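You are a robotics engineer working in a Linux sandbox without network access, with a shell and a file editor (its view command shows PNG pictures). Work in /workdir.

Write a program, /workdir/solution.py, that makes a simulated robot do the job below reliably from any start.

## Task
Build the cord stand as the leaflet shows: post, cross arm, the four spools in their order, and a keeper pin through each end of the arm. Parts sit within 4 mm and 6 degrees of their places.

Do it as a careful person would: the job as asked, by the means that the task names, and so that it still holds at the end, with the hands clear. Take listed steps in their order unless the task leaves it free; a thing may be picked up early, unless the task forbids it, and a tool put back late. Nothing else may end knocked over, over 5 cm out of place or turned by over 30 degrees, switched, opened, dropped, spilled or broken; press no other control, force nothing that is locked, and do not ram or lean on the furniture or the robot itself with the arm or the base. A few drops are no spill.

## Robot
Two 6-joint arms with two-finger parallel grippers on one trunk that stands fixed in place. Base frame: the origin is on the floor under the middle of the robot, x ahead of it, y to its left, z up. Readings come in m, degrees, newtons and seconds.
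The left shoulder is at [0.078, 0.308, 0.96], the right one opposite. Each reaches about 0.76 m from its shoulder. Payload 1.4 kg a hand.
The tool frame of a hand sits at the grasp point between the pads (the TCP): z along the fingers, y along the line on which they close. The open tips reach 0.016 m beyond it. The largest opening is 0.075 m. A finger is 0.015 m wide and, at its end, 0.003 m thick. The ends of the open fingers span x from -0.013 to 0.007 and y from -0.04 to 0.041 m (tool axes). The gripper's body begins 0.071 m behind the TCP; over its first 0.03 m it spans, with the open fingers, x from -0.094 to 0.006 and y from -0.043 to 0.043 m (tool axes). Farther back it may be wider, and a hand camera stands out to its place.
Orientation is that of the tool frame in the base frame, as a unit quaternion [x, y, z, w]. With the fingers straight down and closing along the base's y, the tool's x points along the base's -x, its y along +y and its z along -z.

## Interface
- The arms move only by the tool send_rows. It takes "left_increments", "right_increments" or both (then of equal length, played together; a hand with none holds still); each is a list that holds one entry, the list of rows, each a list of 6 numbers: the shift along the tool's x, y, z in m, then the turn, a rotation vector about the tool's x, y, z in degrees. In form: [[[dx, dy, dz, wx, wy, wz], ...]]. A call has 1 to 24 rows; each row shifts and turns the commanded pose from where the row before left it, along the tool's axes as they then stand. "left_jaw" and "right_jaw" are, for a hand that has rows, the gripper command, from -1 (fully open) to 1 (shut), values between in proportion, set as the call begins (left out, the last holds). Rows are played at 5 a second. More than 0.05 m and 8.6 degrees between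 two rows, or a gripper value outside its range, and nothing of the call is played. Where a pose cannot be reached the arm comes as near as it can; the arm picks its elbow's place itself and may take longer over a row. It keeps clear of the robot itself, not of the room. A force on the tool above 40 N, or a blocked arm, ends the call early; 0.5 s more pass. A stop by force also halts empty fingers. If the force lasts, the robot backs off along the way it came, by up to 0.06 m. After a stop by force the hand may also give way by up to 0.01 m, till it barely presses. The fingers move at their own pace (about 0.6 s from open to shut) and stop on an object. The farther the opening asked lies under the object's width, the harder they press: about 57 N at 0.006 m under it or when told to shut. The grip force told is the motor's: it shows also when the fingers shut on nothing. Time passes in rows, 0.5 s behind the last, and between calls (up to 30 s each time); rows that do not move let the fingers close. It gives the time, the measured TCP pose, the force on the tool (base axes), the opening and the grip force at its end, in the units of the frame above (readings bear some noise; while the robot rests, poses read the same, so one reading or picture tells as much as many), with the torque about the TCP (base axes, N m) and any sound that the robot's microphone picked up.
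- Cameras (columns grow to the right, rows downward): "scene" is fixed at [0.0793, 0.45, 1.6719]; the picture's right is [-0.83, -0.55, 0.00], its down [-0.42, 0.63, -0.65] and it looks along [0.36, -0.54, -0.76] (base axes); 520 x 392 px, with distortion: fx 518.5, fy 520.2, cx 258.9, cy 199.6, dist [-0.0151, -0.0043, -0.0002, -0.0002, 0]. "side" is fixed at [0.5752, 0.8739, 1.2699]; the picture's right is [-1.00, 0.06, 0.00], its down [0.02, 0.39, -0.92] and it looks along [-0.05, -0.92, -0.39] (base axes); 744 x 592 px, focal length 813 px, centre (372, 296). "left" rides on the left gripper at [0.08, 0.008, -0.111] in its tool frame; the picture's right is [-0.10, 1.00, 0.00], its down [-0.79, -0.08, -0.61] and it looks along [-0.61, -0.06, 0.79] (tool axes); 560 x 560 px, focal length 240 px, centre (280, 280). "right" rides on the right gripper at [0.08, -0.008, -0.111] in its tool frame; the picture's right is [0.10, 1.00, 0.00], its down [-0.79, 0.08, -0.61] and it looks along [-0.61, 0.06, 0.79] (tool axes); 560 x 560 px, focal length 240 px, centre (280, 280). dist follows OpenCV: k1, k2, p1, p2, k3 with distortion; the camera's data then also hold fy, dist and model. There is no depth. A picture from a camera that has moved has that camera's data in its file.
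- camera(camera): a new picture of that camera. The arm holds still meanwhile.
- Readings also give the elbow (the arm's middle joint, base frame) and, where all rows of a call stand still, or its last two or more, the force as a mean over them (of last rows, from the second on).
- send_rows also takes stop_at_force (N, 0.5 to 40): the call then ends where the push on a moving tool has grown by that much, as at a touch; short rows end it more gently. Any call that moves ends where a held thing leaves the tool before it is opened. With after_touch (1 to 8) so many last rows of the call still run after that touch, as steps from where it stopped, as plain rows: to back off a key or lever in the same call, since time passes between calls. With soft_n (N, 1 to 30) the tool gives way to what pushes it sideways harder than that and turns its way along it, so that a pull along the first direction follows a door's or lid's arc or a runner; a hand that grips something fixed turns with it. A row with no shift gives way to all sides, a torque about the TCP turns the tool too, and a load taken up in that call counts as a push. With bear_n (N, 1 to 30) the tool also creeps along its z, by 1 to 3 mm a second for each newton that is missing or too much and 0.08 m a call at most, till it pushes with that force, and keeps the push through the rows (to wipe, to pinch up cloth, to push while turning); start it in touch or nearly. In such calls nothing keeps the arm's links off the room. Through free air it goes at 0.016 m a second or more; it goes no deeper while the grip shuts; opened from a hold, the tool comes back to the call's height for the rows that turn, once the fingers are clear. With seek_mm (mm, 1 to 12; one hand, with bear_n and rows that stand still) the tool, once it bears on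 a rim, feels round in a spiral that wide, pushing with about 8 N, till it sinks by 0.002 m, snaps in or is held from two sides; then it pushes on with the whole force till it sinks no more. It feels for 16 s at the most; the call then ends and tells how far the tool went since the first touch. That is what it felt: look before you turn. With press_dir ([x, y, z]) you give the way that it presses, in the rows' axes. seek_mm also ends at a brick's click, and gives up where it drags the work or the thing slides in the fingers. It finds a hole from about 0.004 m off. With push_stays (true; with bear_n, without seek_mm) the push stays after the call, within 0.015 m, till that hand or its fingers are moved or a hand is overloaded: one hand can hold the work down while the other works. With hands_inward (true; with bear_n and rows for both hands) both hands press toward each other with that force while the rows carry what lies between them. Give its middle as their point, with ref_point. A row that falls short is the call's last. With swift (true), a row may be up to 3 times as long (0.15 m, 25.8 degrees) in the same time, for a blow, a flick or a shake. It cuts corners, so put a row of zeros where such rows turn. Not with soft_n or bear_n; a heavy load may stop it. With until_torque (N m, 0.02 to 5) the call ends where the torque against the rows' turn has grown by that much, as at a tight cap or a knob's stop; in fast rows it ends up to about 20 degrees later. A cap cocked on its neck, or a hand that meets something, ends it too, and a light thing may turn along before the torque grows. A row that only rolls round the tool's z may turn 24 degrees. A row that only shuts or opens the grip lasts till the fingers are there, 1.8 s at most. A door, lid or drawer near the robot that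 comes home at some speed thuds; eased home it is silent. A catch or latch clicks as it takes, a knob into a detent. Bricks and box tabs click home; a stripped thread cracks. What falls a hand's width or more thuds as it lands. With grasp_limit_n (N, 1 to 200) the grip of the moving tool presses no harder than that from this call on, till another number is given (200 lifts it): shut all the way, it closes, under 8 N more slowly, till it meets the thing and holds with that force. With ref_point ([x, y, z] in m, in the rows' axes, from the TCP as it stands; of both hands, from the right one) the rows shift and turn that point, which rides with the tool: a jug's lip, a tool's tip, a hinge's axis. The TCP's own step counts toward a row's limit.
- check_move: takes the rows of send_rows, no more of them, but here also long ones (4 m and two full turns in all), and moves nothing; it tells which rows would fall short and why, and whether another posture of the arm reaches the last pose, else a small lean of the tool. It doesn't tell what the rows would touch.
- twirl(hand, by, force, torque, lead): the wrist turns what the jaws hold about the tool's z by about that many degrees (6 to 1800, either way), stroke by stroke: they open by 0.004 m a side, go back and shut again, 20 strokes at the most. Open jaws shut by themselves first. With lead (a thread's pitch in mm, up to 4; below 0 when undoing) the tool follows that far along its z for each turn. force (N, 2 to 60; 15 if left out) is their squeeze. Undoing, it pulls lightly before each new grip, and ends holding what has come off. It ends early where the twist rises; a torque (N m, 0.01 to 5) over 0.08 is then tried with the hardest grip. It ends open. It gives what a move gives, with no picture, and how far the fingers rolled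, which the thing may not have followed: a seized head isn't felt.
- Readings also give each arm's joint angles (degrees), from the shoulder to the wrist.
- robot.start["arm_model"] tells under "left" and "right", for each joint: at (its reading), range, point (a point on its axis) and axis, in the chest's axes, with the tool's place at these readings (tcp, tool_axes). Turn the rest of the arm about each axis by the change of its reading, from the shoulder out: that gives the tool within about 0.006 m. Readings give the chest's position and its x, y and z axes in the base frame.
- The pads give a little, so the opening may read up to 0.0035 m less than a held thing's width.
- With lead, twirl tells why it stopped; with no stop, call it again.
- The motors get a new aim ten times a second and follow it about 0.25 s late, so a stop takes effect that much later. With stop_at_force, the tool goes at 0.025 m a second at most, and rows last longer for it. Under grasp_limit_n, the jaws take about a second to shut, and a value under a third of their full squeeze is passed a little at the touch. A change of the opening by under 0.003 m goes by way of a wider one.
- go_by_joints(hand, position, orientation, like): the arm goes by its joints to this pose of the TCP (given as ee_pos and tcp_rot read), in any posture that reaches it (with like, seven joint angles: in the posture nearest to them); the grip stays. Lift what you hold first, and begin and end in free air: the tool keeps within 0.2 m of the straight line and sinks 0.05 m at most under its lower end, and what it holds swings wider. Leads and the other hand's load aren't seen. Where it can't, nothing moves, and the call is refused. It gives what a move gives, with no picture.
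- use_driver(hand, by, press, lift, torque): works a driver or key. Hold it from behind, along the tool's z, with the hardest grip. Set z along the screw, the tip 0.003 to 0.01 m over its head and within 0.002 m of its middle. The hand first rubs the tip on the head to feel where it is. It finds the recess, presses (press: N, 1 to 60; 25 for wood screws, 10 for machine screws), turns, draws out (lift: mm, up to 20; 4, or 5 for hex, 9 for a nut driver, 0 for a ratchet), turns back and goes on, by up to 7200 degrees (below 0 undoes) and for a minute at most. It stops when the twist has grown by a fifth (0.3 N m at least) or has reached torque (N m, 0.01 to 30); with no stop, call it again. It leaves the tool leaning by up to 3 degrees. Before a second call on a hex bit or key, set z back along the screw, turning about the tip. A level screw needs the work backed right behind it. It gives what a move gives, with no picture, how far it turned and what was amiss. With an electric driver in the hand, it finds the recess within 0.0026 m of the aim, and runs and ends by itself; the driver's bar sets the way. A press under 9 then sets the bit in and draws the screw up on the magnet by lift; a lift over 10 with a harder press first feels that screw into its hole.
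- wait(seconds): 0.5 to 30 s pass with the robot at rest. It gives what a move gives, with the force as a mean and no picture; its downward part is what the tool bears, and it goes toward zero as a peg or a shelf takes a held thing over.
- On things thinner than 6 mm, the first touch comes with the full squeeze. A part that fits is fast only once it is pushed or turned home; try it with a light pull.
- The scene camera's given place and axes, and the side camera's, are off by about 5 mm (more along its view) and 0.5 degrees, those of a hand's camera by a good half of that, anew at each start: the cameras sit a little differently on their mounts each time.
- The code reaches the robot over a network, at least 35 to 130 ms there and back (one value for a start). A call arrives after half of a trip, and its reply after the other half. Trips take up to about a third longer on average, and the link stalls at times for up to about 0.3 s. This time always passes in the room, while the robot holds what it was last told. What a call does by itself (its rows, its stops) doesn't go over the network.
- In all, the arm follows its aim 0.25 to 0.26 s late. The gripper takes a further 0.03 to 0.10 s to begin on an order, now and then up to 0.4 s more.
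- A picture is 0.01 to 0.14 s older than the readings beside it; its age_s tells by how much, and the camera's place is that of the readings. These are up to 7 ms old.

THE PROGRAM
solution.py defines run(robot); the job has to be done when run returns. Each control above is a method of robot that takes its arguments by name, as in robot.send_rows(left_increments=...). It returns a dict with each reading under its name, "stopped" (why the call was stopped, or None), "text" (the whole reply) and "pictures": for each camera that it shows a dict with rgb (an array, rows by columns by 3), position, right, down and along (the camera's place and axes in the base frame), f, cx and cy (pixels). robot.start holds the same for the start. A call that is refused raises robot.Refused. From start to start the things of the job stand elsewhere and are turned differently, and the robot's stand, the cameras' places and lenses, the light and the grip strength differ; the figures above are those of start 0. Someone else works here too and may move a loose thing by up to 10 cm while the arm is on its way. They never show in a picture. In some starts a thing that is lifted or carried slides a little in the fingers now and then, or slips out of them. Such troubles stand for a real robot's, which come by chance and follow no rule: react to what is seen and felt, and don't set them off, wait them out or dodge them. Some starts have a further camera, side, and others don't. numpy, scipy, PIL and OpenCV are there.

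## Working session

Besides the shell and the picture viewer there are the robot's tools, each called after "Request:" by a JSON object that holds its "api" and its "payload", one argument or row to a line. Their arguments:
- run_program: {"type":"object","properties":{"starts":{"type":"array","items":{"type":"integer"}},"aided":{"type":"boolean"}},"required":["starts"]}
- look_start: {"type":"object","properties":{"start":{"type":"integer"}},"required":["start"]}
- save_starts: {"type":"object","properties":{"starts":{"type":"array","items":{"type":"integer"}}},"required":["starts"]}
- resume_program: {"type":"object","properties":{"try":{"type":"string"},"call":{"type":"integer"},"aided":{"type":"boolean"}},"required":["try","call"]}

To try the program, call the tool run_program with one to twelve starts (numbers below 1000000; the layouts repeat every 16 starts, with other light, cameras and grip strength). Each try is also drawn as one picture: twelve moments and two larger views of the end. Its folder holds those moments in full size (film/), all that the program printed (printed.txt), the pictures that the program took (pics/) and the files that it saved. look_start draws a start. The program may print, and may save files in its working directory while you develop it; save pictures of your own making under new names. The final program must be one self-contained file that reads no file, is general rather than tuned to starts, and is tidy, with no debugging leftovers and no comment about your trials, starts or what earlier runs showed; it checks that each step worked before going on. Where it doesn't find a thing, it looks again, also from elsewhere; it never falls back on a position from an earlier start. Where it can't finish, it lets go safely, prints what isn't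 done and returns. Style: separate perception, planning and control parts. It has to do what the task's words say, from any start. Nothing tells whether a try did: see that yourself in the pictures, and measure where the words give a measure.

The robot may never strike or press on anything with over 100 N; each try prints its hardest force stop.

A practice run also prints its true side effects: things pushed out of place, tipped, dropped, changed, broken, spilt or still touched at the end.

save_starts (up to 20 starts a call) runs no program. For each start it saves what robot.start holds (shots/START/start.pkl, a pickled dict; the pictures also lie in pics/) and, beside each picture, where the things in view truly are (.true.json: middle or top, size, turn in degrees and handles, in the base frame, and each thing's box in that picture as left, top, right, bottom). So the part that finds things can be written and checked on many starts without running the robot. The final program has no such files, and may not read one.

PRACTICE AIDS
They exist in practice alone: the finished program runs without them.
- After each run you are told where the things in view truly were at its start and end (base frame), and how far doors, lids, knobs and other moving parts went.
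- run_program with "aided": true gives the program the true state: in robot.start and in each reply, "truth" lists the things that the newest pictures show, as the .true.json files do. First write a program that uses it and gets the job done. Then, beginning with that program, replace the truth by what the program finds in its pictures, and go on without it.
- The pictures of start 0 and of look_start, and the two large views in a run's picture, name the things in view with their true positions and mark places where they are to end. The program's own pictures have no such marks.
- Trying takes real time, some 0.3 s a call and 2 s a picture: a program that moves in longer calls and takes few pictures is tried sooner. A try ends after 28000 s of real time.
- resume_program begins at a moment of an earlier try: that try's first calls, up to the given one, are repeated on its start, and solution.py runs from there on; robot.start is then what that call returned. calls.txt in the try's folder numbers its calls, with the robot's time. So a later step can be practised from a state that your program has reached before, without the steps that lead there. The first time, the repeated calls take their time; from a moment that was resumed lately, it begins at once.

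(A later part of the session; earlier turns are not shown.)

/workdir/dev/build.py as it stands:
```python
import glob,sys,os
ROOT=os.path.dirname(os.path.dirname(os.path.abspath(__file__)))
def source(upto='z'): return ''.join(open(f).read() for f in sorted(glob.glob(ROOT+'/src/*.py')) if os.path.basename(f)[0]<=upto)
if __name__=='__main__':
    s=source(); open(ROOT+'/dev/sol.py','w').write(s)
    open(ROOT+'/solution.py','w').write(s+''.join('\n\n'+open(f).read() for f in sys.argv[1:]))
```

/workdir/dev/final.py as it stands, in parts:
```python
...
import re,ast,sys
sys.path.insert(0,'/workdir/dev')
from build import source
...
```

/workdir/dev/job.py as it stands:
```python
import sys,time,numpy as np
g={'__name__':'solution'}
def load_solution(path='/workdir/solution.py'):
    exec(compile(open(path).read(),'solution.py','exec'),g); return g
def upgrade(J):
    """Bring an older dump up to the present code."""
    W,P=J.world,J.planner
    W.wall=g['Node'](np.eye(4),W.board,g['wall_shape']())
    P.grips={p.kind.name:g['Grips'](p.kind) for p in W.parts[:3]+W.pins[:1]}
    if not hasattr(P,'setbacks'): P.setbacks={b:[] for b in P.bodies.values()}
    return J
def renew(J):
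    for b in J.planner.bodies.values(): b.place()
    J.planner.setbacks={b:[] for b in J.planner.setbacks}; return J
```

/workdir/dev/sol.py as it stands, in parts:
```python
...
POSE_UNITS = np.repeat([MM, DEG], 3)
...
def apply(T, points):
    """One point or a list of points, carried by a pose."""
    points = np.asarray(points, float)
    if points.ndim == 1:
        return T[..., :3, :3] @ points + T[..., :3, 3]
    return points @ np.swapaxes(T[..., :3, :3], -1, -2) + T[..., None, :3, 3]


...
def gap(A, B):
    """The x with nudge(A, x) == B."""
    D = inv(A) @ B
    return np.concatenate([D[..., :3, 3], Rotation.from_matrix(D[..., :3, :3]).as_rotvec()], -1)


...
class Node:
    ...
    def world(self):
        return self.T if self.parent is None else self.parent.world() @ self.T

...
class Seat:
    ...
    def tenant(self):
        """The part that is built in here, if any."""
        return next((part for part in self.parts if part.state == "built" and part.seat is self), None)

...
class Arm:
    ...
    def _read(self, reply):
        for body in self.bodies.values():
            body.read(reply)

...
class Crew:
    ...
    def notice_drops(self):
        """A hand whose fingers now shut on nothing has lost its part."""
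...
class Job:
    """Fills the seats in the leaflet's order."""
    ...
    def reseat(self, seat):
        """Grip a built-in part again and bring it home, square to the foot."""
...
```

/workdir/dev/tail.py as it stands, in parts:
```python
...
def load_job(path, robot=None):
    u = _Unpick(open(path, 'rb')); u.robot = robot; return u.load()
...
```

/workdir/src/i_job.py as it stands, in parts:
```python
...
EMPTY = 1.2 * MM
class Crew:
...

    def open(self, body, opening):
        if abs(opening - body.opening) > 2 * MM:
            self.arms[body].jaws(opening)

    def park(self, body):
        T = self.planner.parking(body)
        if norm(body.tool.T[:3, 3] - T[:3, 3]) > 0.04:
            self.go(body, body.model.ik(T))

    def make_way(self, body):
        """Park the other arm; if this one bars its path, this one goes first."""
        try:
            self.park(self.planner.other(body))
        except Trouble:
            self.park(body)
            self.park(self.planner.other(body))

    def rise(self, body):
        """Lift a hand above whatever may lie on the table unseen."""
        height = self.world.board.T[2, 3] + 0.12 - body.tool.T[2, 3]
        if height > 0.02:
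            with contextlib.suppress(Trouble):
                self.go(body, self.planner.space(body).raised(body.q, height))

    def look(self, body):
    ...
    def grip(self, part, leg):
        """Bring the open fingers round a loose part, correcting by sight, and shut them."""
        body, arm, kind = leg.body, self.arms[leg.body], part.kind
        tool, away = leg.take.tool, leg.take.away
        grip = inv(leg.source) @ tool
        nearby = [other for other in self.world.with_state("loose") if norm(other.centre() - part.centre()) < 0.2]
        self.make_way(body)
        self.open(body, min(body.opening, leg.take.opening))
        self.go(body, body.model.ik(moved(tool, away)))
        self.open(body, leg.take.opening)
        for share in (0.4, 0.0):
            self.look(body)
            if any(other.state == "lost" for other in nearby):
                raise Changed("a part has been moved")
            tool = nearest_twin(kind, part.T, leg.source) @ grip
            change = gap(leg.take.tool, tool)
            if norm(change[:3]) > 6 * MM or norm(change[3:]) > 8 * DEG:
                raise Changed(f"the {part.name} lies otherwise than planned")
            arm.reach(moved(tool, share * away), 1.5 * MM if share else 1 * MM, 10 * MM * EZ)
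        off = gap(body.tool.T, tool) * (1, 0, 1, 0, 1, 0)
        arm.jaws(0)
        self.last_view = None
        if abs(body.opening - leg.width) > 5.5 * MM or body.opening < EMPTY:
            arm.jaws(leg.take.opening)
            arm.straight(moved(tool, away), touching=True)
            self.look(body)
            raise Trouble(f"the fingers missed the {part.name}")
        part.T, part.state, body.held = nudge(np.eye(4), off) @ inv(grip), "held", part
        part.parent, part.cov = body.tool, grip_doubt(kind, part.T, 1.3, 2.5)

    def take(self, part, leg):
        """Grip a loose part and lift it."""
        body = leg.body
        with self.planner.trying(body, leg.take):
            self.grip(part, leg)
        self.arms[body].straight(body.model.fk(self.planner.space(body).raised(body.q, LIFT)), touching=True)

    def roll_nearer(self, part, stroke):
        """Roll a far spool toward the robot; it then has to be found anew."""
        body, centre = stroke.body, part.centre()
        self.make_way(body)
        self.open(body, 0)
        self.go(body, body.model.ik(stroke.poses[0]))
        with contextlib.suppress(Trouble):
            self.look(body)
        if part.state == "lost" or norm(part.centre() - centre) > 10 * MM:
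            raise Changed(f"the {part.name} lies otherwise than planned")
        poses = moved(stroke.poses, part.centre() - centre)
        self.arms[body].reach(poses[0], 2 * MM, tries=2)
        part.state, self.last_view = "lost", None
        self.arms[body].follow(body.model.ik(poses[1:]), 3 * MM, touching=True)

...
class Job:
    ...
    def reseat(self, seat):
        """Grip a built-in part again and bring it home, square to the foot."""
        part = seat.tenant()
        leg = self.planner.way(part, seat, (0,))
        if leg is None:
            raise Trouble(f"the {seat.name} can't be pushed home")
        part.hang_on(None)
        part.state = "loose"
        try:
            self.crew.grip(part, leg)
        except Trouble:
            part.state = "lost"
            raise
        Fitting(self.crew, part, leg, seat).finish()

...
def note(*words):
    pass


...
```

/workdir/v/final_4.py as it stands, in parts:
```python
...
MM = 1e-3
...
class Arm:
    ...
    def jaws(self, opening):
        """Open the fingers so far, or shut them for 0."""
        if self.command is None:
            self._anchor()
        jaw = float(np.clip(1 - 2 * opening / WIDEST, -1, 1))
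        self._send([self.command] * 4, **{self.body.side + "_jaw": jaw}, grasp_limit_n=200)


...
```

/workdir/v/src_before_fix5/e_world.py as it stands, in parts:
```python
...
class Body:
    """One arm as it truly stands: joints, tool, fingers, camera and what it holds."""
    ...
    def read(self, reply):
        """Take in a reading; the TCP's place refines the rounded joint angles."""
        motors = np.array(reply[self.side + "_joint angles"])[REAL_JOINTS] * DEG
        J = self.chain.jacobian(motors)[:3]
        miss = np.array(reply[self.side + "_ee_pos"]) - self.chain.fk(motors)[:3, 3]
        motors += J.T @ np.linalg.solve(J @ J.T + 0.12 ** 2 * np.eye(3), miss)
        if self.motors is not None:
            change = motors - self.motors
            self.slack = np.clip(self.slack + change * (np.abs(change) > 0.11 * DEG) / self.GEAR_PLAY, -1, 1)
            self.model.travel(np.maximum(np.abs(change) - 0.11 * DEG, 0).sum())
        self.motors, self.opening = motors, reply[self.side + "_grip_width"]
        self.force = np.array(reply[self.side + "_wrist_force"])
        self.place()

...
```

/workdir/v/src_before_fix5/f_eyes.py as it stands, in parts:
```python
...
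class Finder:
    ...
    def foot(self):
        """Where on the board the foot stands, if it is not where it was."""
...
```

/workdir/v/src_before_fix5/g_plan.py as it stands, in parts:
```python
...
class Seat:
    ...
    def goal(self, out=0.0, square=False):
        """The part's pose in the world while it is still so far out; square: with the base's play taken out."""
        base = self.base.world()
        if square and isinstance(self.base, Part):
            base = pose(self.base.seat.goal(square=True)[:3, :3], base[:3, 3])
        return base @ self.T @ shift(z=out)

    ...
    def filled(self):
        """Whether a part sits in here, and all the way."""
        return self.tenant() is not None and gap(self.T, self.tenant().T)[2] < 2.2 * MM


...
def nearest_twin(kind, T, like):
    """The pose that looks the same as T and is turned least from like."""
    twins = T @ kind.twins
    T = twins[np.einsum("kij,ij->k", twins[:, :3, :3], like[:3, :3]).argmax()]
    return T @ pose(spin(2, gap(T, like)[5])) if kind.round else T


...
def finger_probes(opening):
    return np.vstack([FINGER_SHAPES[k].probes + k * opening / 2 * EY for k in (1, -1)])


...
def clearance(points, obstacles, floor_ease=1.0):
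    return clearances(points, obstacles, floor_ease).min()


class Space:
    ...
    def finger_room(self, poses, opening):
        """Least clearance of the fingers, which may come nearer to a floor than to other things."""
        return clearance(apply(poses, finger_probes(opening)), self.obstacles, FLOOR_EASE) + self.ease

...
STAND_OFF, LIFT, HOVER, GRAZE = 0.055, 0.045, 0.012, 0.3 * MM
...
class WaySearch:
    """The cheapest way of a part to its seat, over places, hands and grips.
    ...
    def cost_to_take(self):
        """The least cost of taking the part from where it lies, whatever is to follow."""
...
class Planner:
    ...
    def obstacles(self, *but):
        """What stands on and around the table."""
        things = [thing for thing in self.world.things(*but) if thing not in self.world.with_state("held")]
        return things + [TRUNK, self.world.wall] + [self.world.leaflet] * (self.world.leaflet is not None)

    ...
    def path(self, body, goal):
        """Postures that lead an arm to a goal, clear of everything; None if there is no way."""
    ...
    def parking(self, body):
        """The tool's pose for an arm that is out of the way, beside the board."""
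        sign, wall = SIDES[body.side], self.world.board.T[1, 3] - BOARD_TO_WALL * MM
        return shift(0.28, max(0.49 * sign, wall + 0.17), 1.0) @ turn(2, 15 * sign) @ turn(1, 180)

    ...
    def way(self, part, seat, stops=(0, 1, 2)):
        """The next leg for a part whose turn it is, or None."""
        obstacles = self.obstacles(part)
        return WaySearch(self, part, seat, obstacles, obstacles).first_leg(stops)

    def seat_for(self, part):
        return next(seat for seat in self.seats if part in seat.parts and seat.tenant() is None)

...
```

```bash
cd /workdir && cat > /tmp/e.py <<'E'
import sys; sys.path.insert(0,'/workdir/dev'); from ed import sub
J='i_job.py'
sub(J,'''    def open(self, body, opening):
        if abs(opening - body.opening) > 2 * MM:
            self.arms[body].jaws(opening)

''','')
sub(J,'''    def make_way(self, body):
''','''    def widen(self, body, opening):
        if opening > body.opening + 2 * MM:
            self.arms[body].jaws(opening)

    def narrow(self, body, opening):
        """Bring the empty fingers together; if something is seen or felt between them, only after parking."""
        arm, before, space = self.arms[body], body.opening, self.planner.space(body)
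        if opening > before - 2 * MM:
            return
        if min(space.finger_room(body.tool.T, between) for between in np.linspace(opening, before, 9)) > 5 * MM:
            arm.jaws(opening)
            if body.squeeze < 3 or body.opening < EMPTY:
                return
            arm.jaws(before)
        note("narrow after parking", body.squeeze)
        self.park(body)
        arm.jaws(opening)

    def make_way(self, body):
''')
sub(J,"self.open(body, min(body.opening, leg.take.opening))","self.narrow(body, leg.take.opening)")
sub(J,"self.open(body, leg.take.opening)","self.widen(body, leg.take.opening)")
sub(J,"self.open(body, 0)","self.narrow(body, 0)")
sub(J,"leg = self.planner.way(part, seat, (0,))","leg = self.planner.way_home(part, seat)")
sub('g_plan.py','''    def seat_for(self, part):
''','''    def way_home(self, part, seat):
        """A leg for a part that is only part of the way in: the hand stays as it has gripped. Or None."""
        leg = self.way(part, seat, (0,))
        if leg is not None:
            leg.target, leg.give = nearest_twin(part.kind, seat.goal(), leg.source), leg.take
        return leg

    def seat_for(self, part):
''')
sub('g_plan.py',"[2] < 2.2 * MM","[2] < 2.5 * MM")
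sub('e_world.py','''        self.force = np.array(reply[self.side + "_wrist_force"])
''','''        self.squeeze = reply[self.side + "_grasp_force"]
        self.force = np.array(reply[self.side + "_wrist_force"])
''')
E
python /tmp/e.py && python dev/build.py dev/tail.py; cat dev/final.py | head -30; grep -n "force" v/final_4.py | head; python dev/ov.py 027_start164 109 110 111 112
```

```text
"""Writes the clean solution.py: the source without its logging lines."""
import re,ast,sys
sys.path.insert(0,'/workdir/dev')
from build import source
s=source().replace('def note(*words):\n    pass\n\n\n','')
s=''.join(l for l in s.splitlines(True) if not l.lstrip().startswith('note('))
assert 'note' not in s
tree=ast.parse(s); open('/workdir/solution.py','w').write(s)
print(len(s.splitlines()),'lines')
for i,l in enumerate(s.splitlines(),1):
    if len(l)>120: print('long',i,len(l),l.strip()[:70])
names=[n.name for n in ast.walk(tree) if isinstance(n,(ast.FunctionDef,ast.ClassDef))]
names+=[n.id for n in ast.walk(tree) if isinstance(n,ast.Name) and isinstance(n.ctx,ast.Store)]
names+=[n.attr for n in ast.walk(tree) if isinstance(n,ast.Attribute) and isinstance(n.ctx,ast.Store)]
names+=[a.asname or a.name for n in ast.walk(tree) if isinstance(n,(ast.Import,ast.ImportFrom)) for a in n.names]
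loads={n.id for n in ast.walk(tree) if isinstance(n,ast.Name) and isinstance(n.ctx,ast.Load)}|{n.attr for n in ast.walk(tree) if isinstance(n,ast.Attribute) and isinstance(n.ctx,ast.Load)}
print('never read:',sorted(set(names)-loads))
for f in ast.walk(tree):
    if isinstance(f,ast.FunctionDef):
        st={n.id for n in ast.walk(f) if isinstance(n,ast.Name) and isinstance(n.ctx,ast.Store)}|{a.arg for a in f.args.args}
        ld={n.id for n in ast.walk(f) if isinstance(n,ast.Name) and isinstance(n.ctx,ast.Load)}
        if st-ld-{'_','self'}: print('unused in',f.name,st-ld-{'_','self'})
907:        self.force = np.array(reply[self.side + "_wrist_force"])
1490:    to meet the mouth, and lift how much too high it is best brought. force (N) pushes it home.
1494:    def __init__(self, name, parts, base, T, tip, depth, slack, play, force=0, let_go=0, lift=0):
1495:        self.name, self.parts, self.base, self.T, self.play, self.force = name, parts, base, T, play, force
1520:                spread(1, 1, 1.5, 1.5, 1.5, 1), force=1, lift=0.8)
1533:                 spread(0.3, 0.3, 0.5, 0.7, 0.7, 0.8), force=6),
1535:                 POST_TOP - POST_SHOULDER, 1.0, spread(1, 1, 0.7, 1, 1.3, 2), force=6),
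2211:        push is a force and the point of the tool frame at which the hand is to exert it.
2584:        """Go in by short moves, so that a jam builds up little force, and push the part home."""
2593:        for share in (1, 1.5, 2) if seat.force else ():
```

View /workdir/v/ov.png

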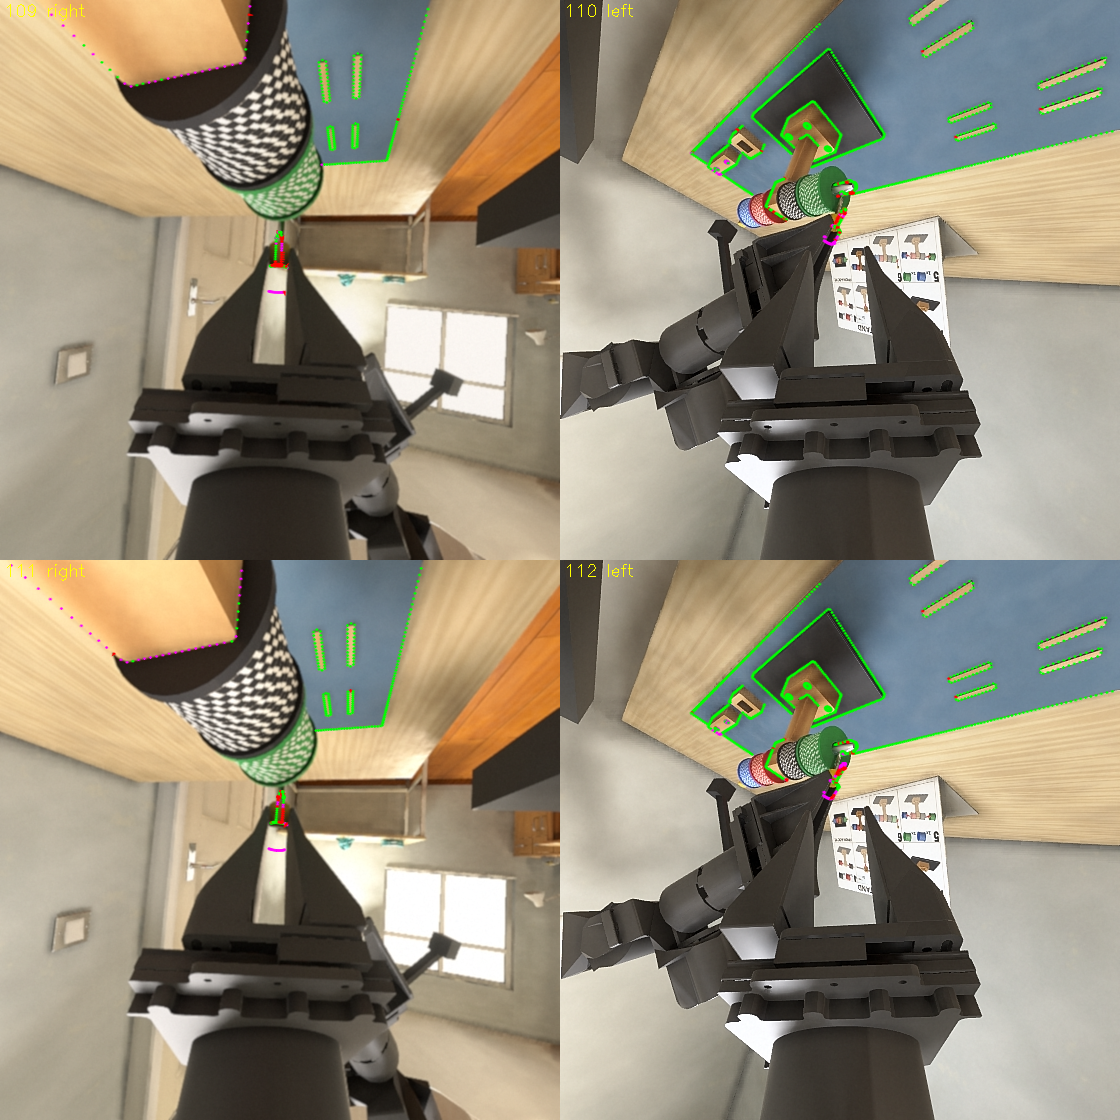

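```bash
cd /workdir && python - <<'E'
import sys; sys.path.insert(0,'/workdir/dev'); from ed import sub
sub('e_world.py','''        self.force = np.array(reply[self.side + "_wrist_force"])
''','')
open('dev/tail.py','a').write('''_read = Body.read
def _read2(s, reply): s.force = np.array(reply[s.side + "_wrist_force"]); _read(s, reply)
Body.read = _read2
''')
t=open('dev/tail.py').read()
open('dev/tail_reseat.py','w').write(t+'''
_fill = Job.fill
_done = set()
def _again(s, seat):
    note("FORCED reseat", seat.name, gap(seat.T, seat.tenant().T) / POSE_UNITS)
    try: s.reseat(seat)
    except Trouble as t: note("FORCED trouble", t); s.crew.notice_drops()
    _fill(s, seat)
def _fill2(s, seat):
    _fill(s, seat)
    k = s.planner.seats.index(seat)
    if k not in _done:
        _done.add(k)
        for j in {0: [0], 1: [1], 3: [2], 6: [6], 7: [7, 4, 3, 5, 1]}.get(k, []): _again(s, s.planner.seats[j])
Job.fill = _fill2
''')
E
python dev/build.py dev/tail_reseat.py
```

```text
(no output)
```

Request:
{"api": "run_program", "payload": {
  "starts": [160,166,171,172]
}}

```text
start 160: the program ran to its end; ended at 880 s after 458 calls; force stops 0; side effects: none; picture: runs/028_start160/film.png
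truly, at the start (base frame, m): stand post middle [0.45, -0.225, 0.811], turned -90.0 degrees; cross arm middle [0.635, -0.197, 0.768], turned -179.0 degrees; black cord spool middle [0.591, 0.049, 0.773], turned 60.0 degrees; red cord spool middle [0.393, 0.108, 0.768], turned 19.0 degrees; green cord spool middle [0.694, -0.068, 0.764], turned -98.0 degrees; blue cord spool middle [0.505, 0.204, 0.773], turned -49.0 degrees; keeper pin middle [0.504, -0.272, 0.756], turned 132.0 degrees; keeper pin middle [0.512, -0.405, 0.756], turned 158.0 degrees; stand foot middle [0.485, -0.075, 0.767], turned -90.0 degrees; blue work board middle [0.525, -0.075, 0.756], turned -90.0 degrees
truly, at the end (base frame, m): stand post middle [0.485, -0.075, 0.819], turned -90.0 degrees; cross arm middle [0.486, -0.075, 0.881], turned -90.0 degrees; black cord spool middle [0.485, -0.038, 0.887], turned 90.0 degrees; red cord spool middle [0.486, -0.112, 0.887], turned 90.0 degrees; green cord spool middle [0.485, 0.003, 0.887], turned 90.0 degrees; blue cord spool middle [0.486, -0.152, 0.887], turned -90.0 degrees; keeper pin middle [0.485, 0.036, 0.891], turned 84.0 degrees; keeper pin middle [0.486, -0.185, 0.891], turned 165.0 degrees
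The cord stand is built.

start 166: the program ran to its end; ended at 884 s after 467 calls; force stops 0; side effects: none; picture: runs/028_start166/film.png
truly, at the start (base frame, m): stand post middle [0.35, -0.175, 0.811], turned -90.0 degrees; cross arm middle [0.564, -0.26, 0.765], turned -136.0 degrees; black cord spool middle [0.558, 0.099, 0.768], turned -6.0 degrees; red cord spool middle [0.259, 0.012, 0.764], turned 146.0 degrees; green cord spool middle [0.322, 0.169, 0.773], turned -66.0 degrees; blue cord spool middle [0.641, 0.184, 0.764], turned -60.0 degrees; keeper pin middle [0.389, -0.209, 0.755], turned 136.0 degrees; keeper pin middle [0.315, -0.279, 0.755], turned -141.0 degrees; stand foot middle [0.385, -0.025, 0.767], turned -90.0 degrees; blue work board middle [0.425, -0.025, 0.756], turned -90.0 degrees
truly, at the end (base frame, m): stand post middle [0.385, -0.025, 0.819], turned -90.0 degrees; cross arm middle [0.385, -0.024, 0.881], turned -90.0 degrees; black cord spool middle [0.386, 0.013, 0.887], turned -90.0 degrees; red cord spool middle [0.385, -0.061, 0.887], turned 90.0 degrees; green cord spool middle [0.386, 0.053, 0.887], turned -91.0 degrees; blue cord spool middle [0.385, -0.102, 0.887], turned -90.0 degrees; keeper pin middle [0.386, 0.086, 0.891], turned -3.0 degrees; keeper pin middle [0.385, -0.135, 0.891], turned -171.0 degrees
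Trying again (cross arm): the cross arm lies otherwise than planned.
The cord stand is built.

start 171: the program ran to its end; ended at 849 s after 464 calls; force stops 0; side effects: none; picture: runs/028_start171/film.png
truly, at the start (base frame, m): stand post middle [0.45, -0.225, 0.811], turned -90.0 degrees; cross arm middle [0.667, -0.256, 0.764], turned -47.0 degrees; black cord spool middle [0.594, 0.101, 0.773], turned -22.0 degrees; red cord spool middle [0.355, 0.042, 0.764], turned -137.0 degrees; green cord spool middle [0.36, 0.13, 0.764], turned 68.0 degrees; blue cord spool middle [0.497, 0.239, 0.773], turned -95.0 degrees; keeper pin middle [0.38, -0.212, 0.759], turned -161.0 degrees; keeper pin middle [0.357, -0.374, 0.759], turned 125.0 degrees; stand foot middle [0.485, -0.075, 0.767], turned -90.0 degrees; blue work board middle [0.525, -0.075, 0.756], turned -90.0 degrees
truly, at the end (base frame, m): stand post middle [0.485, -0.074, 0.819], turned -90.0 degrees; cross arm middle [0.485, -0.074, 0.881], turned -90.0 degrees; black cord spool middle [0.485, -0.037, 0.887], turned -90.0 degrees; red cord spool middle [0.486, -0.111, 0.887], turned -90.0 degrees; green cord spool middle [0.485, 0.003, 0.887], turned 90.0 degrees; blue cord spool middle [0.485, -0.152, 0.887], turned -90.0 degrees; keeper pin middle [0.485, 0.037, 0.891], turned -157.0 degrees; keeper pin middle [0.485, -0.185, 0.891], turned -87.0 degrees
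The cord stand is built.

start 172: the program ran to its end; ended at 889 s after 475 calls; force stops 0; side effects: none; picture: runs/028_start172/film.png
truly, at the start (base frame, m): stand post middle [0.35, -0.075, 0.811], turned -90.0 degrees; cross arm middle [0.56, -0.007, 0.764], turned -102.0 degrees; black cord spool middle [0.265, 0.228, 0.764], turned -162.0 degrees; red cord spool middle [0.347, 0.27, 0.773], turned -28.0 degrees; green cord spool middle [0.455, 0.411, 0.773], turned 176.0 degrees; blue cord spool middle [0.425, 0.257, 0.773], turned 36.0 degrees; keeper pin middle [0.364, -0.123, 0.755], turned -151.0 degrees; keeper pin middle [0.3, -0.214, 0.759], turned -175.0 degrees; stand foot middle [0.385, 0.075, 0.767], turned -90.0 degrees; blue work board middle [0.425, 0.075, 0.756], turned -90.0 degrees
truly, at the end (base frame, m): stand post middle [0.385, 0.075, 0.819], turned -90.0 degrees; cross arm middle [0.385, 0.075, 0.881], turned -90.0 degrees; black cord spool middle [0.385, 0.112, 0.887], turned 90.0 degrees; red cord spool middle [0.385, 0.038, 0.887], turned -90.0 degrees; green cord spool middle [0.386, 0.152, 0.887], turned 90.0 degrees; blue cord spool middle [0.385, -0.002, 0.887], turned -90.0 degrees; keeper pin middle [0.386, 0.186, 0.891], turned 9.0 degrees; keeper pin middle [0.384, -0.035, 0.891], turned 171.0 degrees
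Trying again (cross arm): the cross arm lies otherwise than planned.
The cord stand is built.
```

```bash
cd /workdir; for r in 160 166 171 172; do echo == $r; grep -E "FORCED trouble|TROUBLE|text|FOOT|narrow|REFUSED" runs/028_start$r/notes.txt | cut -c1-150; grep -c "FORCED reseat" runs/028_start$r/notes.txt; done; grep -hE "\] (slid|pushed)" runs/028_*/notes.txt | sed 's/.*\] \[//; s/\]//' | awk '{f=sqrt($1*$1+$2*$2+$3*$3); if(f>m)m=f} END{print "max force",m}'
```

```text
== 160
[431  822s p134] FORCED trouble the black spool can't be pushed home
[451  859s p138] FORCED trouble the cross arm can't be pushed home
9
== 166
[ 66  132s p25] TROUBLE the cross arm lies otherwise than planned
[438  822s p135] FORCED trouble the black spool can't be pushed home
[460  862s p139] FORCED trouble the cross arm can't be pushed home
9
== 171
[440  796s p134] FORCED trouble the black spool can't be pushed home
[457  828s p138] FORCED trouble the cross arm can't be pushed home
9
== 172
[101  203s p36] TROUBLE the cross arm lies otherwise than planned
[455  842s p146] FORCED trouble the black spool can't be pushed home
[469  868s p150] FORCED trouble the cross arm can't be pushed home
9
max force 12.0864
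```

```bash
cd /workdir && python - <<'E'
import sys; sys.path.insert(0,'/workdir/dev'); from ed import sub
sub('g_plan.py','''        leg = self.way(part, seat, (0,))
        if leg is not None:
''','''        rest = copy.copy(seat)
        rest.depth = gap(seat.T, part.T)[2] - HOVER
        leg = self.way(part, rest, (0,))
        if leg is not None:
''')
E
python dev/build.py dev/tail.py; cat > /tmp/t5.py <<'E'
import sys; sys.path.insert(0,'/workdir/dev')
import job, glob
g=job.load_solution(); globals().update({k:v for k,v in g.items() if k[0]!='_'})
g['_S']['out']=open('/dev/null','w')
J=job.renew(load_job('runs/025_start144/job_258_t.pkl')); W,P=J.world,J.planner
for b in P.bodies.values(): b.held=None
for s,p in zip(P.seats,W.parts):
    if p.state!='built': p.state,p.parent,p.T,p.seat='built',s.base,s.T,s
for s in P.seats:
    p=s.tenant(); leg=P.way_home(p,s)
    obs=P.obstacles(p); S=WaySearch(P,p,s,obs,obs)
    print(s.name,leg and (leg.body.side,round(leg.cost,1)),'guess',S.costs.min((1,2,3)),'take',S.cost_to_take())
p=W.arm; G=P.grips['arm']
for T,w,f in zip(G.T,G.width,G.fits):
    if f and w>0.02:
        t=p.world()@T; print(np.round(t[:3,2],2),[round(clearance(apply(t,finger_probes(w+x*MM)),P.obstacles(p))/MM,1) for x in (0,5,13,20)])
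E
python /tmp/t5.py 2>&1 | tail -16; grep -h "askew" runs/02[0-8]*/notes.txt | sed 's/.*\[//; s/\]//' | awk '{v=$6<0?-$6:$6; if(v>1.0) printf "%s ", $6} END{print NR}'
```

```text
post None guess [0. 0.] take inf
cross arm None guess [0. 0.] take inf
red spool ('right', np.float64(0.0)) guess [0. 0.] take 0.0
black spool ('left', np.float64(0.0)) guess [0. 0.] take 0.0
blue spool ('right', np.float64(0.0)) guess [0. 0.] take 0.0
green spool ('right', np.float64(0.0)) guess [0. 0.] take 0.0
right keeper pin ('right', np.float64(0.9)) guess [0. 0.] take 0.24278450152183012
left keeper pin ('left', np.float64(0.8)) guess [0. 0.] take 0.4754287868891627
[-0.   0.7 -0.7] [np.float64(-3.3), np.float64(-1.3), np.float64(0.7), np.float64(3.4)]
[-0.   0.5 -0.9] [np.float64(-0.8), np.float64(-0.8), np.float64(1.2), np.float64(4.3)]
[-0.   0.3 -1. ] [np.float64(-1.1), np.float64(0.8), np.float64(1.5), np.float64(3.7)]
[-0. -0. -1.] [np.float64(-2.5), np.float64(-1.2), np.float64(-0.5), np.float64(3.0)]
[-0.  -0.3 -1. ] [np.float64(-4.7), np.float64(-2.2), np.float64(-0.4), np.float64(3.0)]
[-0.  -0.5 -0.9] [np.float64(-5.0), np.float64(-2.5), np.float64(-0.1), np.float64(3.4)]
1.3 87
```

```bash
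cd /workdir && python - <<'E'
import sys; sys.path.insert(0,'/workdir/dev'); from ed import sub
sub('i_job.py','''                with contextlib.suppress(Trouble):
                    self.reseat(self.planner.seats[1])
''','''                with contextlib.suppress(Trouble):
                    self.reseat(self.world.spools[-1].seat)
''')
sub('i_job.py','''        """Grip a built-in part again and bring it home, square to the foot."""
        part = seat.tenant()
        leg = self.planner.way_home(part, seat)
''','''        """Grip a built-in part again and bring it home, and with it its base square to the foot."""
        part = seat.tenant()
        leg = part and self.planner.way_home(part, seat)
''')
E
python dev/build.py dev/tail.py; python dev/final.py; cp solution.py v/final_5.py; python dev/build.py dev/tail.py; sed -n '/def run(self):/,/def undone/p' src/i_job.py | tail -16
```

```text
2835 lines
never read: ['_', '_arm', '_pin', '_post', '_spool']
        return abs(gap(self.world.arm.seat.goal(square=True), self.world.arm.world())[5]) > 1.4 * DEG

    def run(self):
        self.crew.survey()
        for _ in range(4):
            for seat in self.planner.seats:
                self.fill(seat)
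            self.audit()
            note("askew", gap(self.world.arm.seat.goal(square=True), self.world.arm.world()) / POSE_UNITS)
            if self.askew():
                with contextlib.suppress(Trouble):
                    self.reseat(self.world.spools[-1].seat)
            elif not self.undone():
                return

    def undone(self):
```

Request:
{"api": "run_program", "payload": {
  "starts": [173,174,175,176,177,178,179,180,181,182,183,184]
}}

```text
start 173: the program ran to its end; ended at 792 s after 403 calls; force stops 0; side effects: none; picture: runs/029_start173/film.png
truly, at the start (base frame, m): stand post middle [0.4, -0.175, 0.811], turned -90.0 degrees; cross arm middle [0.633, -0.14, 0.759], turned -132.0 degrees; black cord spool middle [0.486, 0.341, 0.765], turned -29.0 degrees; red cord spool middle [0.26, 0.306, 0.765], turned -84.0 degrees; green cord spool middle [0.532, 0.37, 0.764], turned 20.0 degrees; blue cord spool middle [0.438, 0.156, 0.773], turned -157.0 degrees; keeper pin middle [0.469, -0.179, 0.755], turned -44.0 degrees; keeper pin middle [0.371, -0.268, 0.755], turned 0.0 degrees; stand foot middle [0.435, -0.025, 0.767], turned -90.0 degrees; blue work board middle [0.475, -0.025, 0.756], turned -90.0 degrees
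truly, at the end (base frame, m): stand post middle [0.435, -0.025, 0.819], turned -90.0 degrees; cross arm middle [0.436, -0.024, 0.881], turned -91.0 degrees; black cord spool middle [0.436, 0.013, 0.887], turned -91.0 degrees; red cord spool middle [0.435, -0.062, 0.887], turned 89.0 degrees; green cord spool middle [0.436, 0.053, 0.887], turned -90.0 degrees; blue cord spool middle [0.435, -0.102, 0.887], turned 89.0 degrees; keeper pin middle [0.437, 0.087, 0.891], turned -1.0 degrees; keeper pin middle [0.435, -0.135, 0.891], turned -170.0 degrees
Trying again (cross arm): stopped in row 10 (right hand): the held thing left the tool; the commanded pose is now the measured one.
Trying again (right keeper pin): a part has been moved.
The cord stand is built.

start 174: the program ran to its end; ended at 701 s after 347 calls; force stops 0; side effects: none; picture: runs/029_start174/film.png
truly, at the start (base frame, m): stand post middle [0.35, -0.125, 0.811], turned -90.0 degrees; cross arm middle [0.571, -0.067, 0.759], turned 122.0 degrees; black cord spool middle [0.255, 0.18, 0.764], turned 165.0 degrees; red cord spool middle [0.332, 0.346, 0.773], turned 146.0 degrees; green cord spool middle [0.387, 0.479, 0.765], turned 9.0 degrees; blue cord spool middle [0.593, 0.129, 0.764], turned 174.0 degrees; keeper pin middle [0.342, -0.088, 0.756], turned -92.0 degrees; keeper pin middle [0.329, -0.18, 0.756], turned 165.0 degrees; stand foot middle [0.385, 0.025, 0.767], turned -90.0 degrees; blue work board middle [0.425, 0.025, 0.756], turned -90.0 degrees
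truly, at the end (base frame, m): stand post middle [0.385, 0.025, 0.819], turned -90.0 degrees; cross arm middle [0.386, 0.025, 0.881], turned 90.0 degrees; black cord spool middle [0.386, 0.062, 0.887], turned 90.0 degrees; red cord spool middle [0.385, -0.012, 0.887], turned 90.0 degrees; green cord spool middle [0.386, 0.102, 0.887], turned -90.0 degrees; blue cord spool middle [0.385, -0.052, 0.887], turned 90.0 degrees; keeper pin middle [0.386, -0.087, 0.891], turned 150.0 degrees; keeper pin middle [0.386, 0.136, 0.891], turned 45.0 degrees
The cord stand is built.

start 175: the program ran to its end; ended at 709 s after 373 calls; force stops 1, the hardest at 40 N; side effects: none; picture: runs/029_start175/film.png
truly, at the start (base frame, m): stand post middle [0.35, -0.275, 0.811], turned -90.0 degrees; cross arm middle [0.568, -0.336, 0.763], turned -54.0 degrees; black cord spool middle [0.276, -0.038, 0.764], turned 107.0 degrees; red cord spool middle [0.444, 0.174, 0.773], turned 87.0 degrees; green cord spool middle [0.299, 0.255, 0.764], turned 158.0 degrees; blue cord spool middle [0.555, 0.202, 0.768], turned 172.0 degrees; keeper pin middle [0.382, -0.27, 0.756], turned 151.0 degrees; keeper pin middle [0.317, -0.456, 0.755], turned 171.0 degrees; stand foot middle [0.385, -0.125, 0.767], turned -90.0 degrees; blue work board middle [0.425, -0.125, 0.756], turned -90.0 degrees
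truly, at the end (base frame, m): stand post middle [0.385, -0.125, 0.819], turned -90.0 degrees; cross arm middle [0.385, -0.125, 0.881], turned 89.0 degrees; black cord spool middle [0.386, -0.088, 0.887], turned 89.0 degrees; red cord spool middle [0.385, -0.162, 0.887], turned 89.0 degrees; green cord spool middle [0.387, -0.047, 0.887], turned 89.0 degrees; blue cord spool middle [0.384, -0.202, 0.887], turned 89.0 degrees; keeper pin middle [0.388, -0.014, 0.891], turned 151.0 degrees; keeper pin middle [0.383, -0.235, 0.891], turned 178.0 degrees; stand foot middle [0.385, -0.125, 0.767], turned -90.0 degrees
truly, parts that move: brown mailer front wall turns from 90 (shut) to 0 (open) degrees: 0 at the start, 0 to 0 on the way, 0 at the end
Trying again (cross arm): stopped in row 4 (right hand): the force on the tool passed its limit at 40 N (the readings are from after the stop); the commanded pose is now the measured one.
Trying again (left keeper pin): a part has been moved.
The cord stand is built.

start 176: the program ran to its end; ended at 689 s after 350 calls; force stops 0; side effects: none; picture: runs/029_start176/film.png
truly, at the start (base frame, m): stand post middle [0.45, -0.225, 0.811], turned -90.0 degrees; cross arm middle [0.635, -0.197, 0.768], turned -179.0 degrees; black cord spool middle [0.591, 0.049, 0.773], turned 60.0 degrees; red cord spool middle [0.393, 0.108, 0.768], turned 19.0 degrees; green cord spool middle [0.694, -0.068, 0.764], turned -98.0 degrees; blue cord spool middle [0.505, 0.204, 0.773], turned -49.0 degrees; keeper pin middle [0.504, -0.272, 0.756], turned 132.0 degrees; keeper pin middle [0.512, -0.405, 0.756], turned 158.0 degrees; stand foot middle [0.485, -0.075, 0.767], turned -90.0 degrees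; blue work board middle [0.525, -0.075, 0.756], turned -90.0 degrees
truly, at the end (base frame, m): stand post middle [0.485, -0.075, 0.819], turned -90.0 degrees; cross arm middle [0.486, -0.075, 0.881], turned -90.0 degrees; black cord spool middle [0.486, -0.038, 0.887], turned 90.0 degrees; red cord spool middle [0.486, -0.112, 0.887], turned 90.0 degrees; green cord spool middle [0.485, 0.003, 0.887], turned 90.0 degrees; blue cord spool middle [0.486, -0.152, 0.887], turned -90.0 degrees; keeper pin middle [0.485, 0.036, 0.891], turned 79.0 degrees; keeper pin middle [0.486, -0.185, 0.891], turned 160.0 degrees
Trying again (red spool): the green spool has slid in the fingers.
The cord stand is built.

start 177: the program ran to its end; ended at 636 s after 328 calls; force stops 0; side effects: none; picture: runs/029_start177/film.png
truly, at the start (base frame, m): stand post middle [0.4, -0.175, 0.811], turned -90.0 degrees; cross arm middle [0.527, -0.272, 0.768], turned -85.0 degrees; black cord spool middle [0.328, -0.045, 0.764], turned 109.0 degrees; red cord spool middle [0.309, 0.096, 0.764], turned -125.0 degrees; green cord spool middle [0.572, 0.036, 0.773], turned -27.0 degrees; blue cord spool middle [0.345, 0.257, 0.769], turned 22.0 degrees; keeper pin middle [0.423, -0.221, 0.756], turned 45.0 degrees; keeper pin middle [0.319, -0.268, 0.759], turned 45.0 degrees; stand foot middle [0.435, -0.025, 0.767], turned -90.0 degrees; blue work board middle [0.475, -0.025, 0.756], turned -90.0 degrees
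truly, at the end (base frame, m): stand post middle [0.435, -0.025, 0.819], turned -90.0 degrees; cross arm middle [0.435, -0.025, 0.881], turned -91.0 degrees; black cord spool middle [0.435, 0.012, 0.887], turned 89.0 degrees; red cord spool middle [0.435, -0.062, 0.887], turned -91.0 degrees; green cord spool middle [0.436, 0.053, 0.887], turned -90.0 degrees; blue cord spool middle [0.434, -0.102, 0.887], turned -91.0 degrees; keeper pin middle [0.436, 0.087, 0.891], turned 159.0 degrees; keeper pin middle [0.434, -0.136, 0.891], turned 71.0 degrees
The cord stand is built.

start 178: the program ran to its end; ended at 646 s after 347 calls; force stops 0; side effects: none; picture: runs/029_start178/film.png
truly, at the start (base frame, m): stand post middle [0.4, -0.125, 0.811], turned -90.0 degrees; cross arm middle [0.311, -0.123, 0.759], turned 100.0 degrees; black cord spool middle [0.392, 0.332, 0.774], turned 139.0 degrees; red cord spool middle [0.311, 0.187, 0.764], turned -2.0 degrees; green cord spool middle [0.59, 0.294, 0.773], turned -86.0 degrees; blue cord spool middle [0.305, 0.109, 0.764], turned 158.0 degrees; keeper pin middle [0.329, 0.048, 0.759], turned 105.0 degrees; keeper pin middle [0.329, -0.322, 0.759], turned 54.0 degrees; stand foot middle [0.435, 0.025, 0.767], turned -90.0 degrees; blue work board middle [0.475, 0.025, 0.756], turned -90.0 degrees
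truly, at the end (base frame, m): stand post middle [0.435, 0.025, 0.819], turned -90.0 degrees; cross arm middle [0.436, 0.025, 0.881], turned 90.0 degrees; black cord spool middle [0.436, 0.062, 0.887], turned 90.0 degrees; red cord spool middle [0.436, -0.012, 0.887], turned -90.0 degrees; green cord spool middle [0.435, 0.102, 0.887], turned -90.0 degrees; blue cord spool middle [0.436, -0.052, 0.887], turned 90.0 degrees; keeper pin middle [0.435, 0.136, 0.891], turned 103.0 degrees; keeper pin middle [0.436, -0.086, 0.891], turned 95.0 degrees
The cord stand is built.

start 179: the program ran to its end; ended at 670 s after 342 calls; force stops 0; side effects: none; picture: runs/029_start179/film.png
truly, at the start (base frame, m): stand post middle [0.35, -0.125, 0.811], turned -90.0 degrees; cross arm middle [0.534, -0.097, 0.768], turned 101.0 degrees; black cord spool middle [0.559, 0.361, 0.768], turned -139.0 degrees; red cord spool middle [0.597, 0.219, 0.764], turned 25.0 degrees; green cord spool middle [0.248, -0.017, 0.764], turned -83.0 degrees; blue cord spool middle [0.576, 0.082, 0.764], turned 129.0 degrees; keeper pin middle [0.432, -0.173, 0.756], turned -12.0 degrees; keeper pin middle [0.304, -0.341, 0.759], turned -172.0 degrees; stand foot middle [0.385, 0.025, 0.767], turned -90.0 degrees; blue work board middle [0.425, 0.025, 0.756], turned -90.0 degrees
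truly, at the end (base frame, m): stand post middle [0.385, 0.025, 0.819], turned -90.0 degrees; cross arm middle [0.385, 0.025, 0.881], turned 90.0 degrees; black cord spool middle [0.385, 0.062, 0.887], turned 90.0 degrees; red cord spool middle [0.385, -0.012, 0.887], turned -90.0 degrees; green cord spool middle [0.385, 0.103, 0.887], turned -90.0 degrees; blue cord spool middle [0.386, -0.052, 0.887], turned 90.0 degrees; keeper pin middle [0.385, 0.136, 0.891], turned 154.0 degrees; keeper pin middle [0.386, -0.085, 0.891], turned -149.0 degrees
truly, parts that move: brown mailer right front ear turns from 90 (shut) to 0 (open) degrees: -0 at the start, -0 to -0 on the way, -0 at the end; brown mailer front wall turns from 90 (shut) to 0 (open) degrees: 0 at the start, 0 to 0 on the way, 0 at the end
Trying again (cross arm): the cross arm lies otherwise than planned.
The cord stand is built.

start 180: the program ran to its end; ended at 674 s after 341 calls; force stops 0; side effects: none; picture: runs/029_start180/film.png
truly, at the start (base frame, m): stand post middle [0.35, -0.125, 0.811], turned -90.0 degrees; cross arm middle [0.555, -0.085, 0.766], turned 57.0 degrees; black cord spool middle [0.283, 0.312, 0.768], turned 161.0 degrees; red cord spool middle [0.517, 0.071, 0.773], turned 83.0 degrees; green cord spool middle [0.257, 0.236, 0.764], turned 117.0 degrees; blue cord spool middle [0.368, 0.17, 0.773], turned -162.0 degrees; keeper pin middle [0.438, -0.083, 0.755], turned -76.0 degrees; keeper pin middle [0.253, -0.266, 0.759], turned -71.0 degrees; stand foot middle [0.385, 0.025, 0.767], turned -90.0 degrees; blue work board middle [0.425, 0.025, 0.756], turned -90.0 degrees
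truly, at the end (base frame, m): stand post middle [0.385, 0.025, 0.819], turned -90.0 degrees; cross arm middle [0.385, 0.025, 0.881], turned 89.0 degrees; black cord spool middle [0.385, 0.062, 0.887], turned 89.0 degrees; red cord spool middle [0.385, -0.012, 0.887], turned 90.0 degrees; green cord spool middle [0.386, 0.103, 0.887], turned 89.0 degrees; blue cord spool middle [0.384, -0.052, 0.887], turned -91.0 degrees; keeper pin middle [0.386, 0.136, 0.891], turned -39.0 degrees; keeper pin middle [0.384, -0.086, 0.891], turned -95.0 degrees
Trying again (left keeper pin): stopped in row 10 (right hand): the held thing left the tool; the commanded pose is now the measured one.
Trying again (left keeper pin): the keeper pin lies otherwise than planned.
The cord stand is built.

start 181: the program ran to its end; ended at 942 s after 489 calls; force stops 0; side effects: none; picture: runs/029_start181/film.png
truly, at the start (base frame, m): stand post middle [0.4, -0.275, 0.811], turned -90.0 degrees; cross arm middle [0.615, -0.153, 0.764], turned -49.0 degrees; black cord spool middle [0.607, 0.156, 0.768], turned -142.0 degrees; red cord spool middle [0.371, 0.019, 0.773], turned -158.0 degrees; green cord spool middle [0.319, -0.053, 0.764], turned -1.0 degrees; blue cord spool middle [0.365, 0.229, 0.768], turned 119.0 degrees; keeper pin middle [0.415, -0.239, 0.756], turned 112.0 degrees; keeper pin middle [0.341, -0.381, 0.759], turned -29.0 degrees; stand foot middle [0.435, -0.125, 0.767], turned -90.0 degrees; blue work board middle [0.475, -0.125, 0.756], turned -90.0 degrees
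truly, at the end (base frame, m): stand post middle [0.435, -0.125, 0.819], turned -90.0 degrees; cross arm middle [0.435, -0.124, 0.881], turned -91.0 degrees; black cord spool middle [0.436, -0.087, 0.887], turned 90.0 degrees; red cord spool middle [0.435, -0.162, 0.887], turned -91.0 degrees; green cord spool middle [0.436, -0.047, 0.887], turned 90.0 degrees; blue cord spool middle [0.434, -0.202, 0.887], turned 89.0 degrees; keeper pin middle [0.434, -0.236, 0.891], turned 179.0 degrees; keeper pin middle [0.436, -0.013, 0.891], turned -170.0 degrees
truly, parts that move: brown mailer right front ear turns from 90 (shut) to 0 (open) degrees: -0 at the start, -0 to -0 on the way, -0 at the end; brown mailer front wall turns from 90 (shut) to 0 (open) degrees: 0 at the start, 0 to 0 on the way, 0 at the end; brown mailer left front ear turns from 90 (shut) to 0 (open) degrees: -0 at the start, -0 to -0 on the way, -0 at the end
Trying again (green spool): the green spool has slid in the fingers.
The cord stand is built.

start 182: the program ran to its end; ended at 726 s after 372 calls; force stops 0; side effects: none; picture: runs/029_start182/film.png
truly, at the start (base frame, m): stand post middle [0.35, -0.175, 0.811], turned -90.0 degrees; cross arm middle [0.564, -0.26, 0.765], turned -136.0 degrees; black cord spool middle [0.558, 0.098, 0.768], turned -6.0 degrees; red cord spool middle [0.259, 0.012, 0.764], turned 146.0 degrees; green cord spool middle [0.322, 0.169, 0.773], turned -66.0 degrees; blue cord spool middle [0.641, 0.184, 0.764], turned -60.0 degrees; keeper pin middle [0.389, -0.209, 0.755], turned 136.0 degrees; keeper pin middle [0.315, -0.279, 0.755], turned -141.0 degrees; stand foot middle [0.385, -0.025, 0.767], turned -90.0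 degrees; blue work board middle [0.425, -0.025, 0.756], turned -90.0 degrees
truly, at the end (base frame, m): stand post middle [0.385, -0.025, 0.819], turned -90.0 degrees; cross arm middle [0.385, -0.024, 0.881], turned -90.0 degrees; black cord spool middle [0.385, 0.013, 0.887], turned -90.0 degrees; red cord spool middle [0.385, -0.062, 0.887], turned -90.0 degrees; green cord spool middle [0.385, 0.054, 0.887], turned -90.0 degrees; blue cord spool middle [0.385, -0.102, 0.887], turned -90.0 degrees; keeper pin middle [0.384, 0.086, 0.891], turned -1.0 degrees; keeper pin middle [0.386, -0.135, 0.891], turned -171.0 degrees
The cord stand is built.

start 183: the program ran to its end; ended at 172 s after 96 calls; force stops 0; side effects: none; picture: runs/029_start183/film.png
truly, at the start (base frame, m): stand post middle [0.45, -0.125, 0.811], turned -90.0 degrees; cross arm middle [0.662, -0.109, 0.764], turned -99.0 degrees; black cord spool middle [0.456, 0.468, 0.765], turned -143.0 degrees; red cord spool middle [0.498, 0.27, 0.773], turned 38.0 degrees; green cord spool middle [0.363, 0.132, 0.764], turned 131.0 degrees; blue cord spool middle [0.487, 0.189, 0.773], turned 58.0 degrees; keeper pin middle [0.542, -0.231, 0.755], turned -168.0 degrees; keeper pin middle [0.454, -0.287, 0.755], turned 60.0 degrees; stand foot middle [0.485, 0.025, 0.767], turned -90.0 degrees; blue work board middle [0.525, 0.025, 0.756], turned -90.0 degrees
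truly, at the end (base frame, m): stand post middle [0.485, 0.025, 0.819], turned -90.0 degrees; cross arm middle [0.739, -0.121, 0.759], turned -84.0 degrees; black cord spool middle [0.456, 0.468, 0.765], turned -143.0 degrees; red cord spool middle [0.498, 0.27, 0.773], turned 38.0 degrees; green cord spool middle [0.363, 0.132, 0.764], turned 131.0 degrees; blue cord spool middle [0.487, 0.189, 0.773], turned 58.0 degrees; keeper pin middle [0.542, -0.231, 0.755], turned -168.0 degrees; keeper pin middle [0.454, -0.287, 0.755], turned 60.0 degrees
Trying again (cross arm): stopped in row 8 (right hand): the held thing left the tool; the commanded pose is now the measured one.
Trying again (cross arm): the cross arm can't be reached.
Trying again (cross arm): the cross arm can't be reached.
Trying again (cross arm): the cross arm can't be reached.
Trying again (cross arm): the cross arm can't be reached.
Trying again (cross arm): the cross arm can't be reached.
Trying again (cross arm): the cross arm can't be reached.
Trying again (cross arm): the cross arm can't be reached.
Trying again (cross arm): the cross arm can't be reached.
Trying again (cross arm): the cross arm can't be reached.
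Trying again (cross arm): the cross arm can't be reached.
Trying again (cross arm): the cross arm can't be reached.
Giving up: the cross arm can't be reached.
Not in place: cross arm, red spool, black spool, blue spool, green spool, right keeper pin, left keeper pin.

start 184: the program ran to its end; ended at 698 s after 357 calls; force stops 0; side effects: none; picture: runs/029_start184/film.png
truly, at the start (base frame, m): stand post middle [0.35, -0.125, 0.811], turned -90.0 degrees; cross arm middle [0.612, -0.085, 0.759], turned 94.0 degrees; black cord spool middle [0.38, 0.155, 0.773], turned -102.0 degrees; red cord spool middle [0.542, 0.403, 0.764], turned -116.0 degrees; green cord spool middle [0.327, 0.233, 0.773], turned -117.0 degrees; blue cord spool middle [0.599, 0.11, 0.764], turned -38.0 degrees; keeper pin middle [0.404, -0.215, 0.756], turned -164.0 degrees; keeper pin middle [0.263, -0.272, 0.759], turned -76.0 degrees; stand foot middle [0.385, 0.025, 0.767], turned -90.0 degrees; blue work board middle [0.425, 0.025, 0.756], turned -90.0 degrees
truly, at the end (base frame, m): stand post middle [0.385, 0.025, 0.819], turned -90.0 degrees; cross arm middle [0.385, 0.025, 0.881], turned 90.0 degrees; black cord spool middle [0.386, 0.062, 0.887], turned -90.0 degrees; red cord spool middle [0.385, -0.012, 0.887], turned 90.0 degrees; green cord spool middle [0.386, 0.103, 0.887], turned 90.0 degrees; blue cord spool middle [0.385, -0.052, 0.887], turned -91.0 degrees; keeper pin middle [0.386, 0.136, 0.891], turned -9.0 degrees; keeper pin middle [0.385, -0.085, 0.891], turned -86.0 degrees
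The cord stand is built.
```

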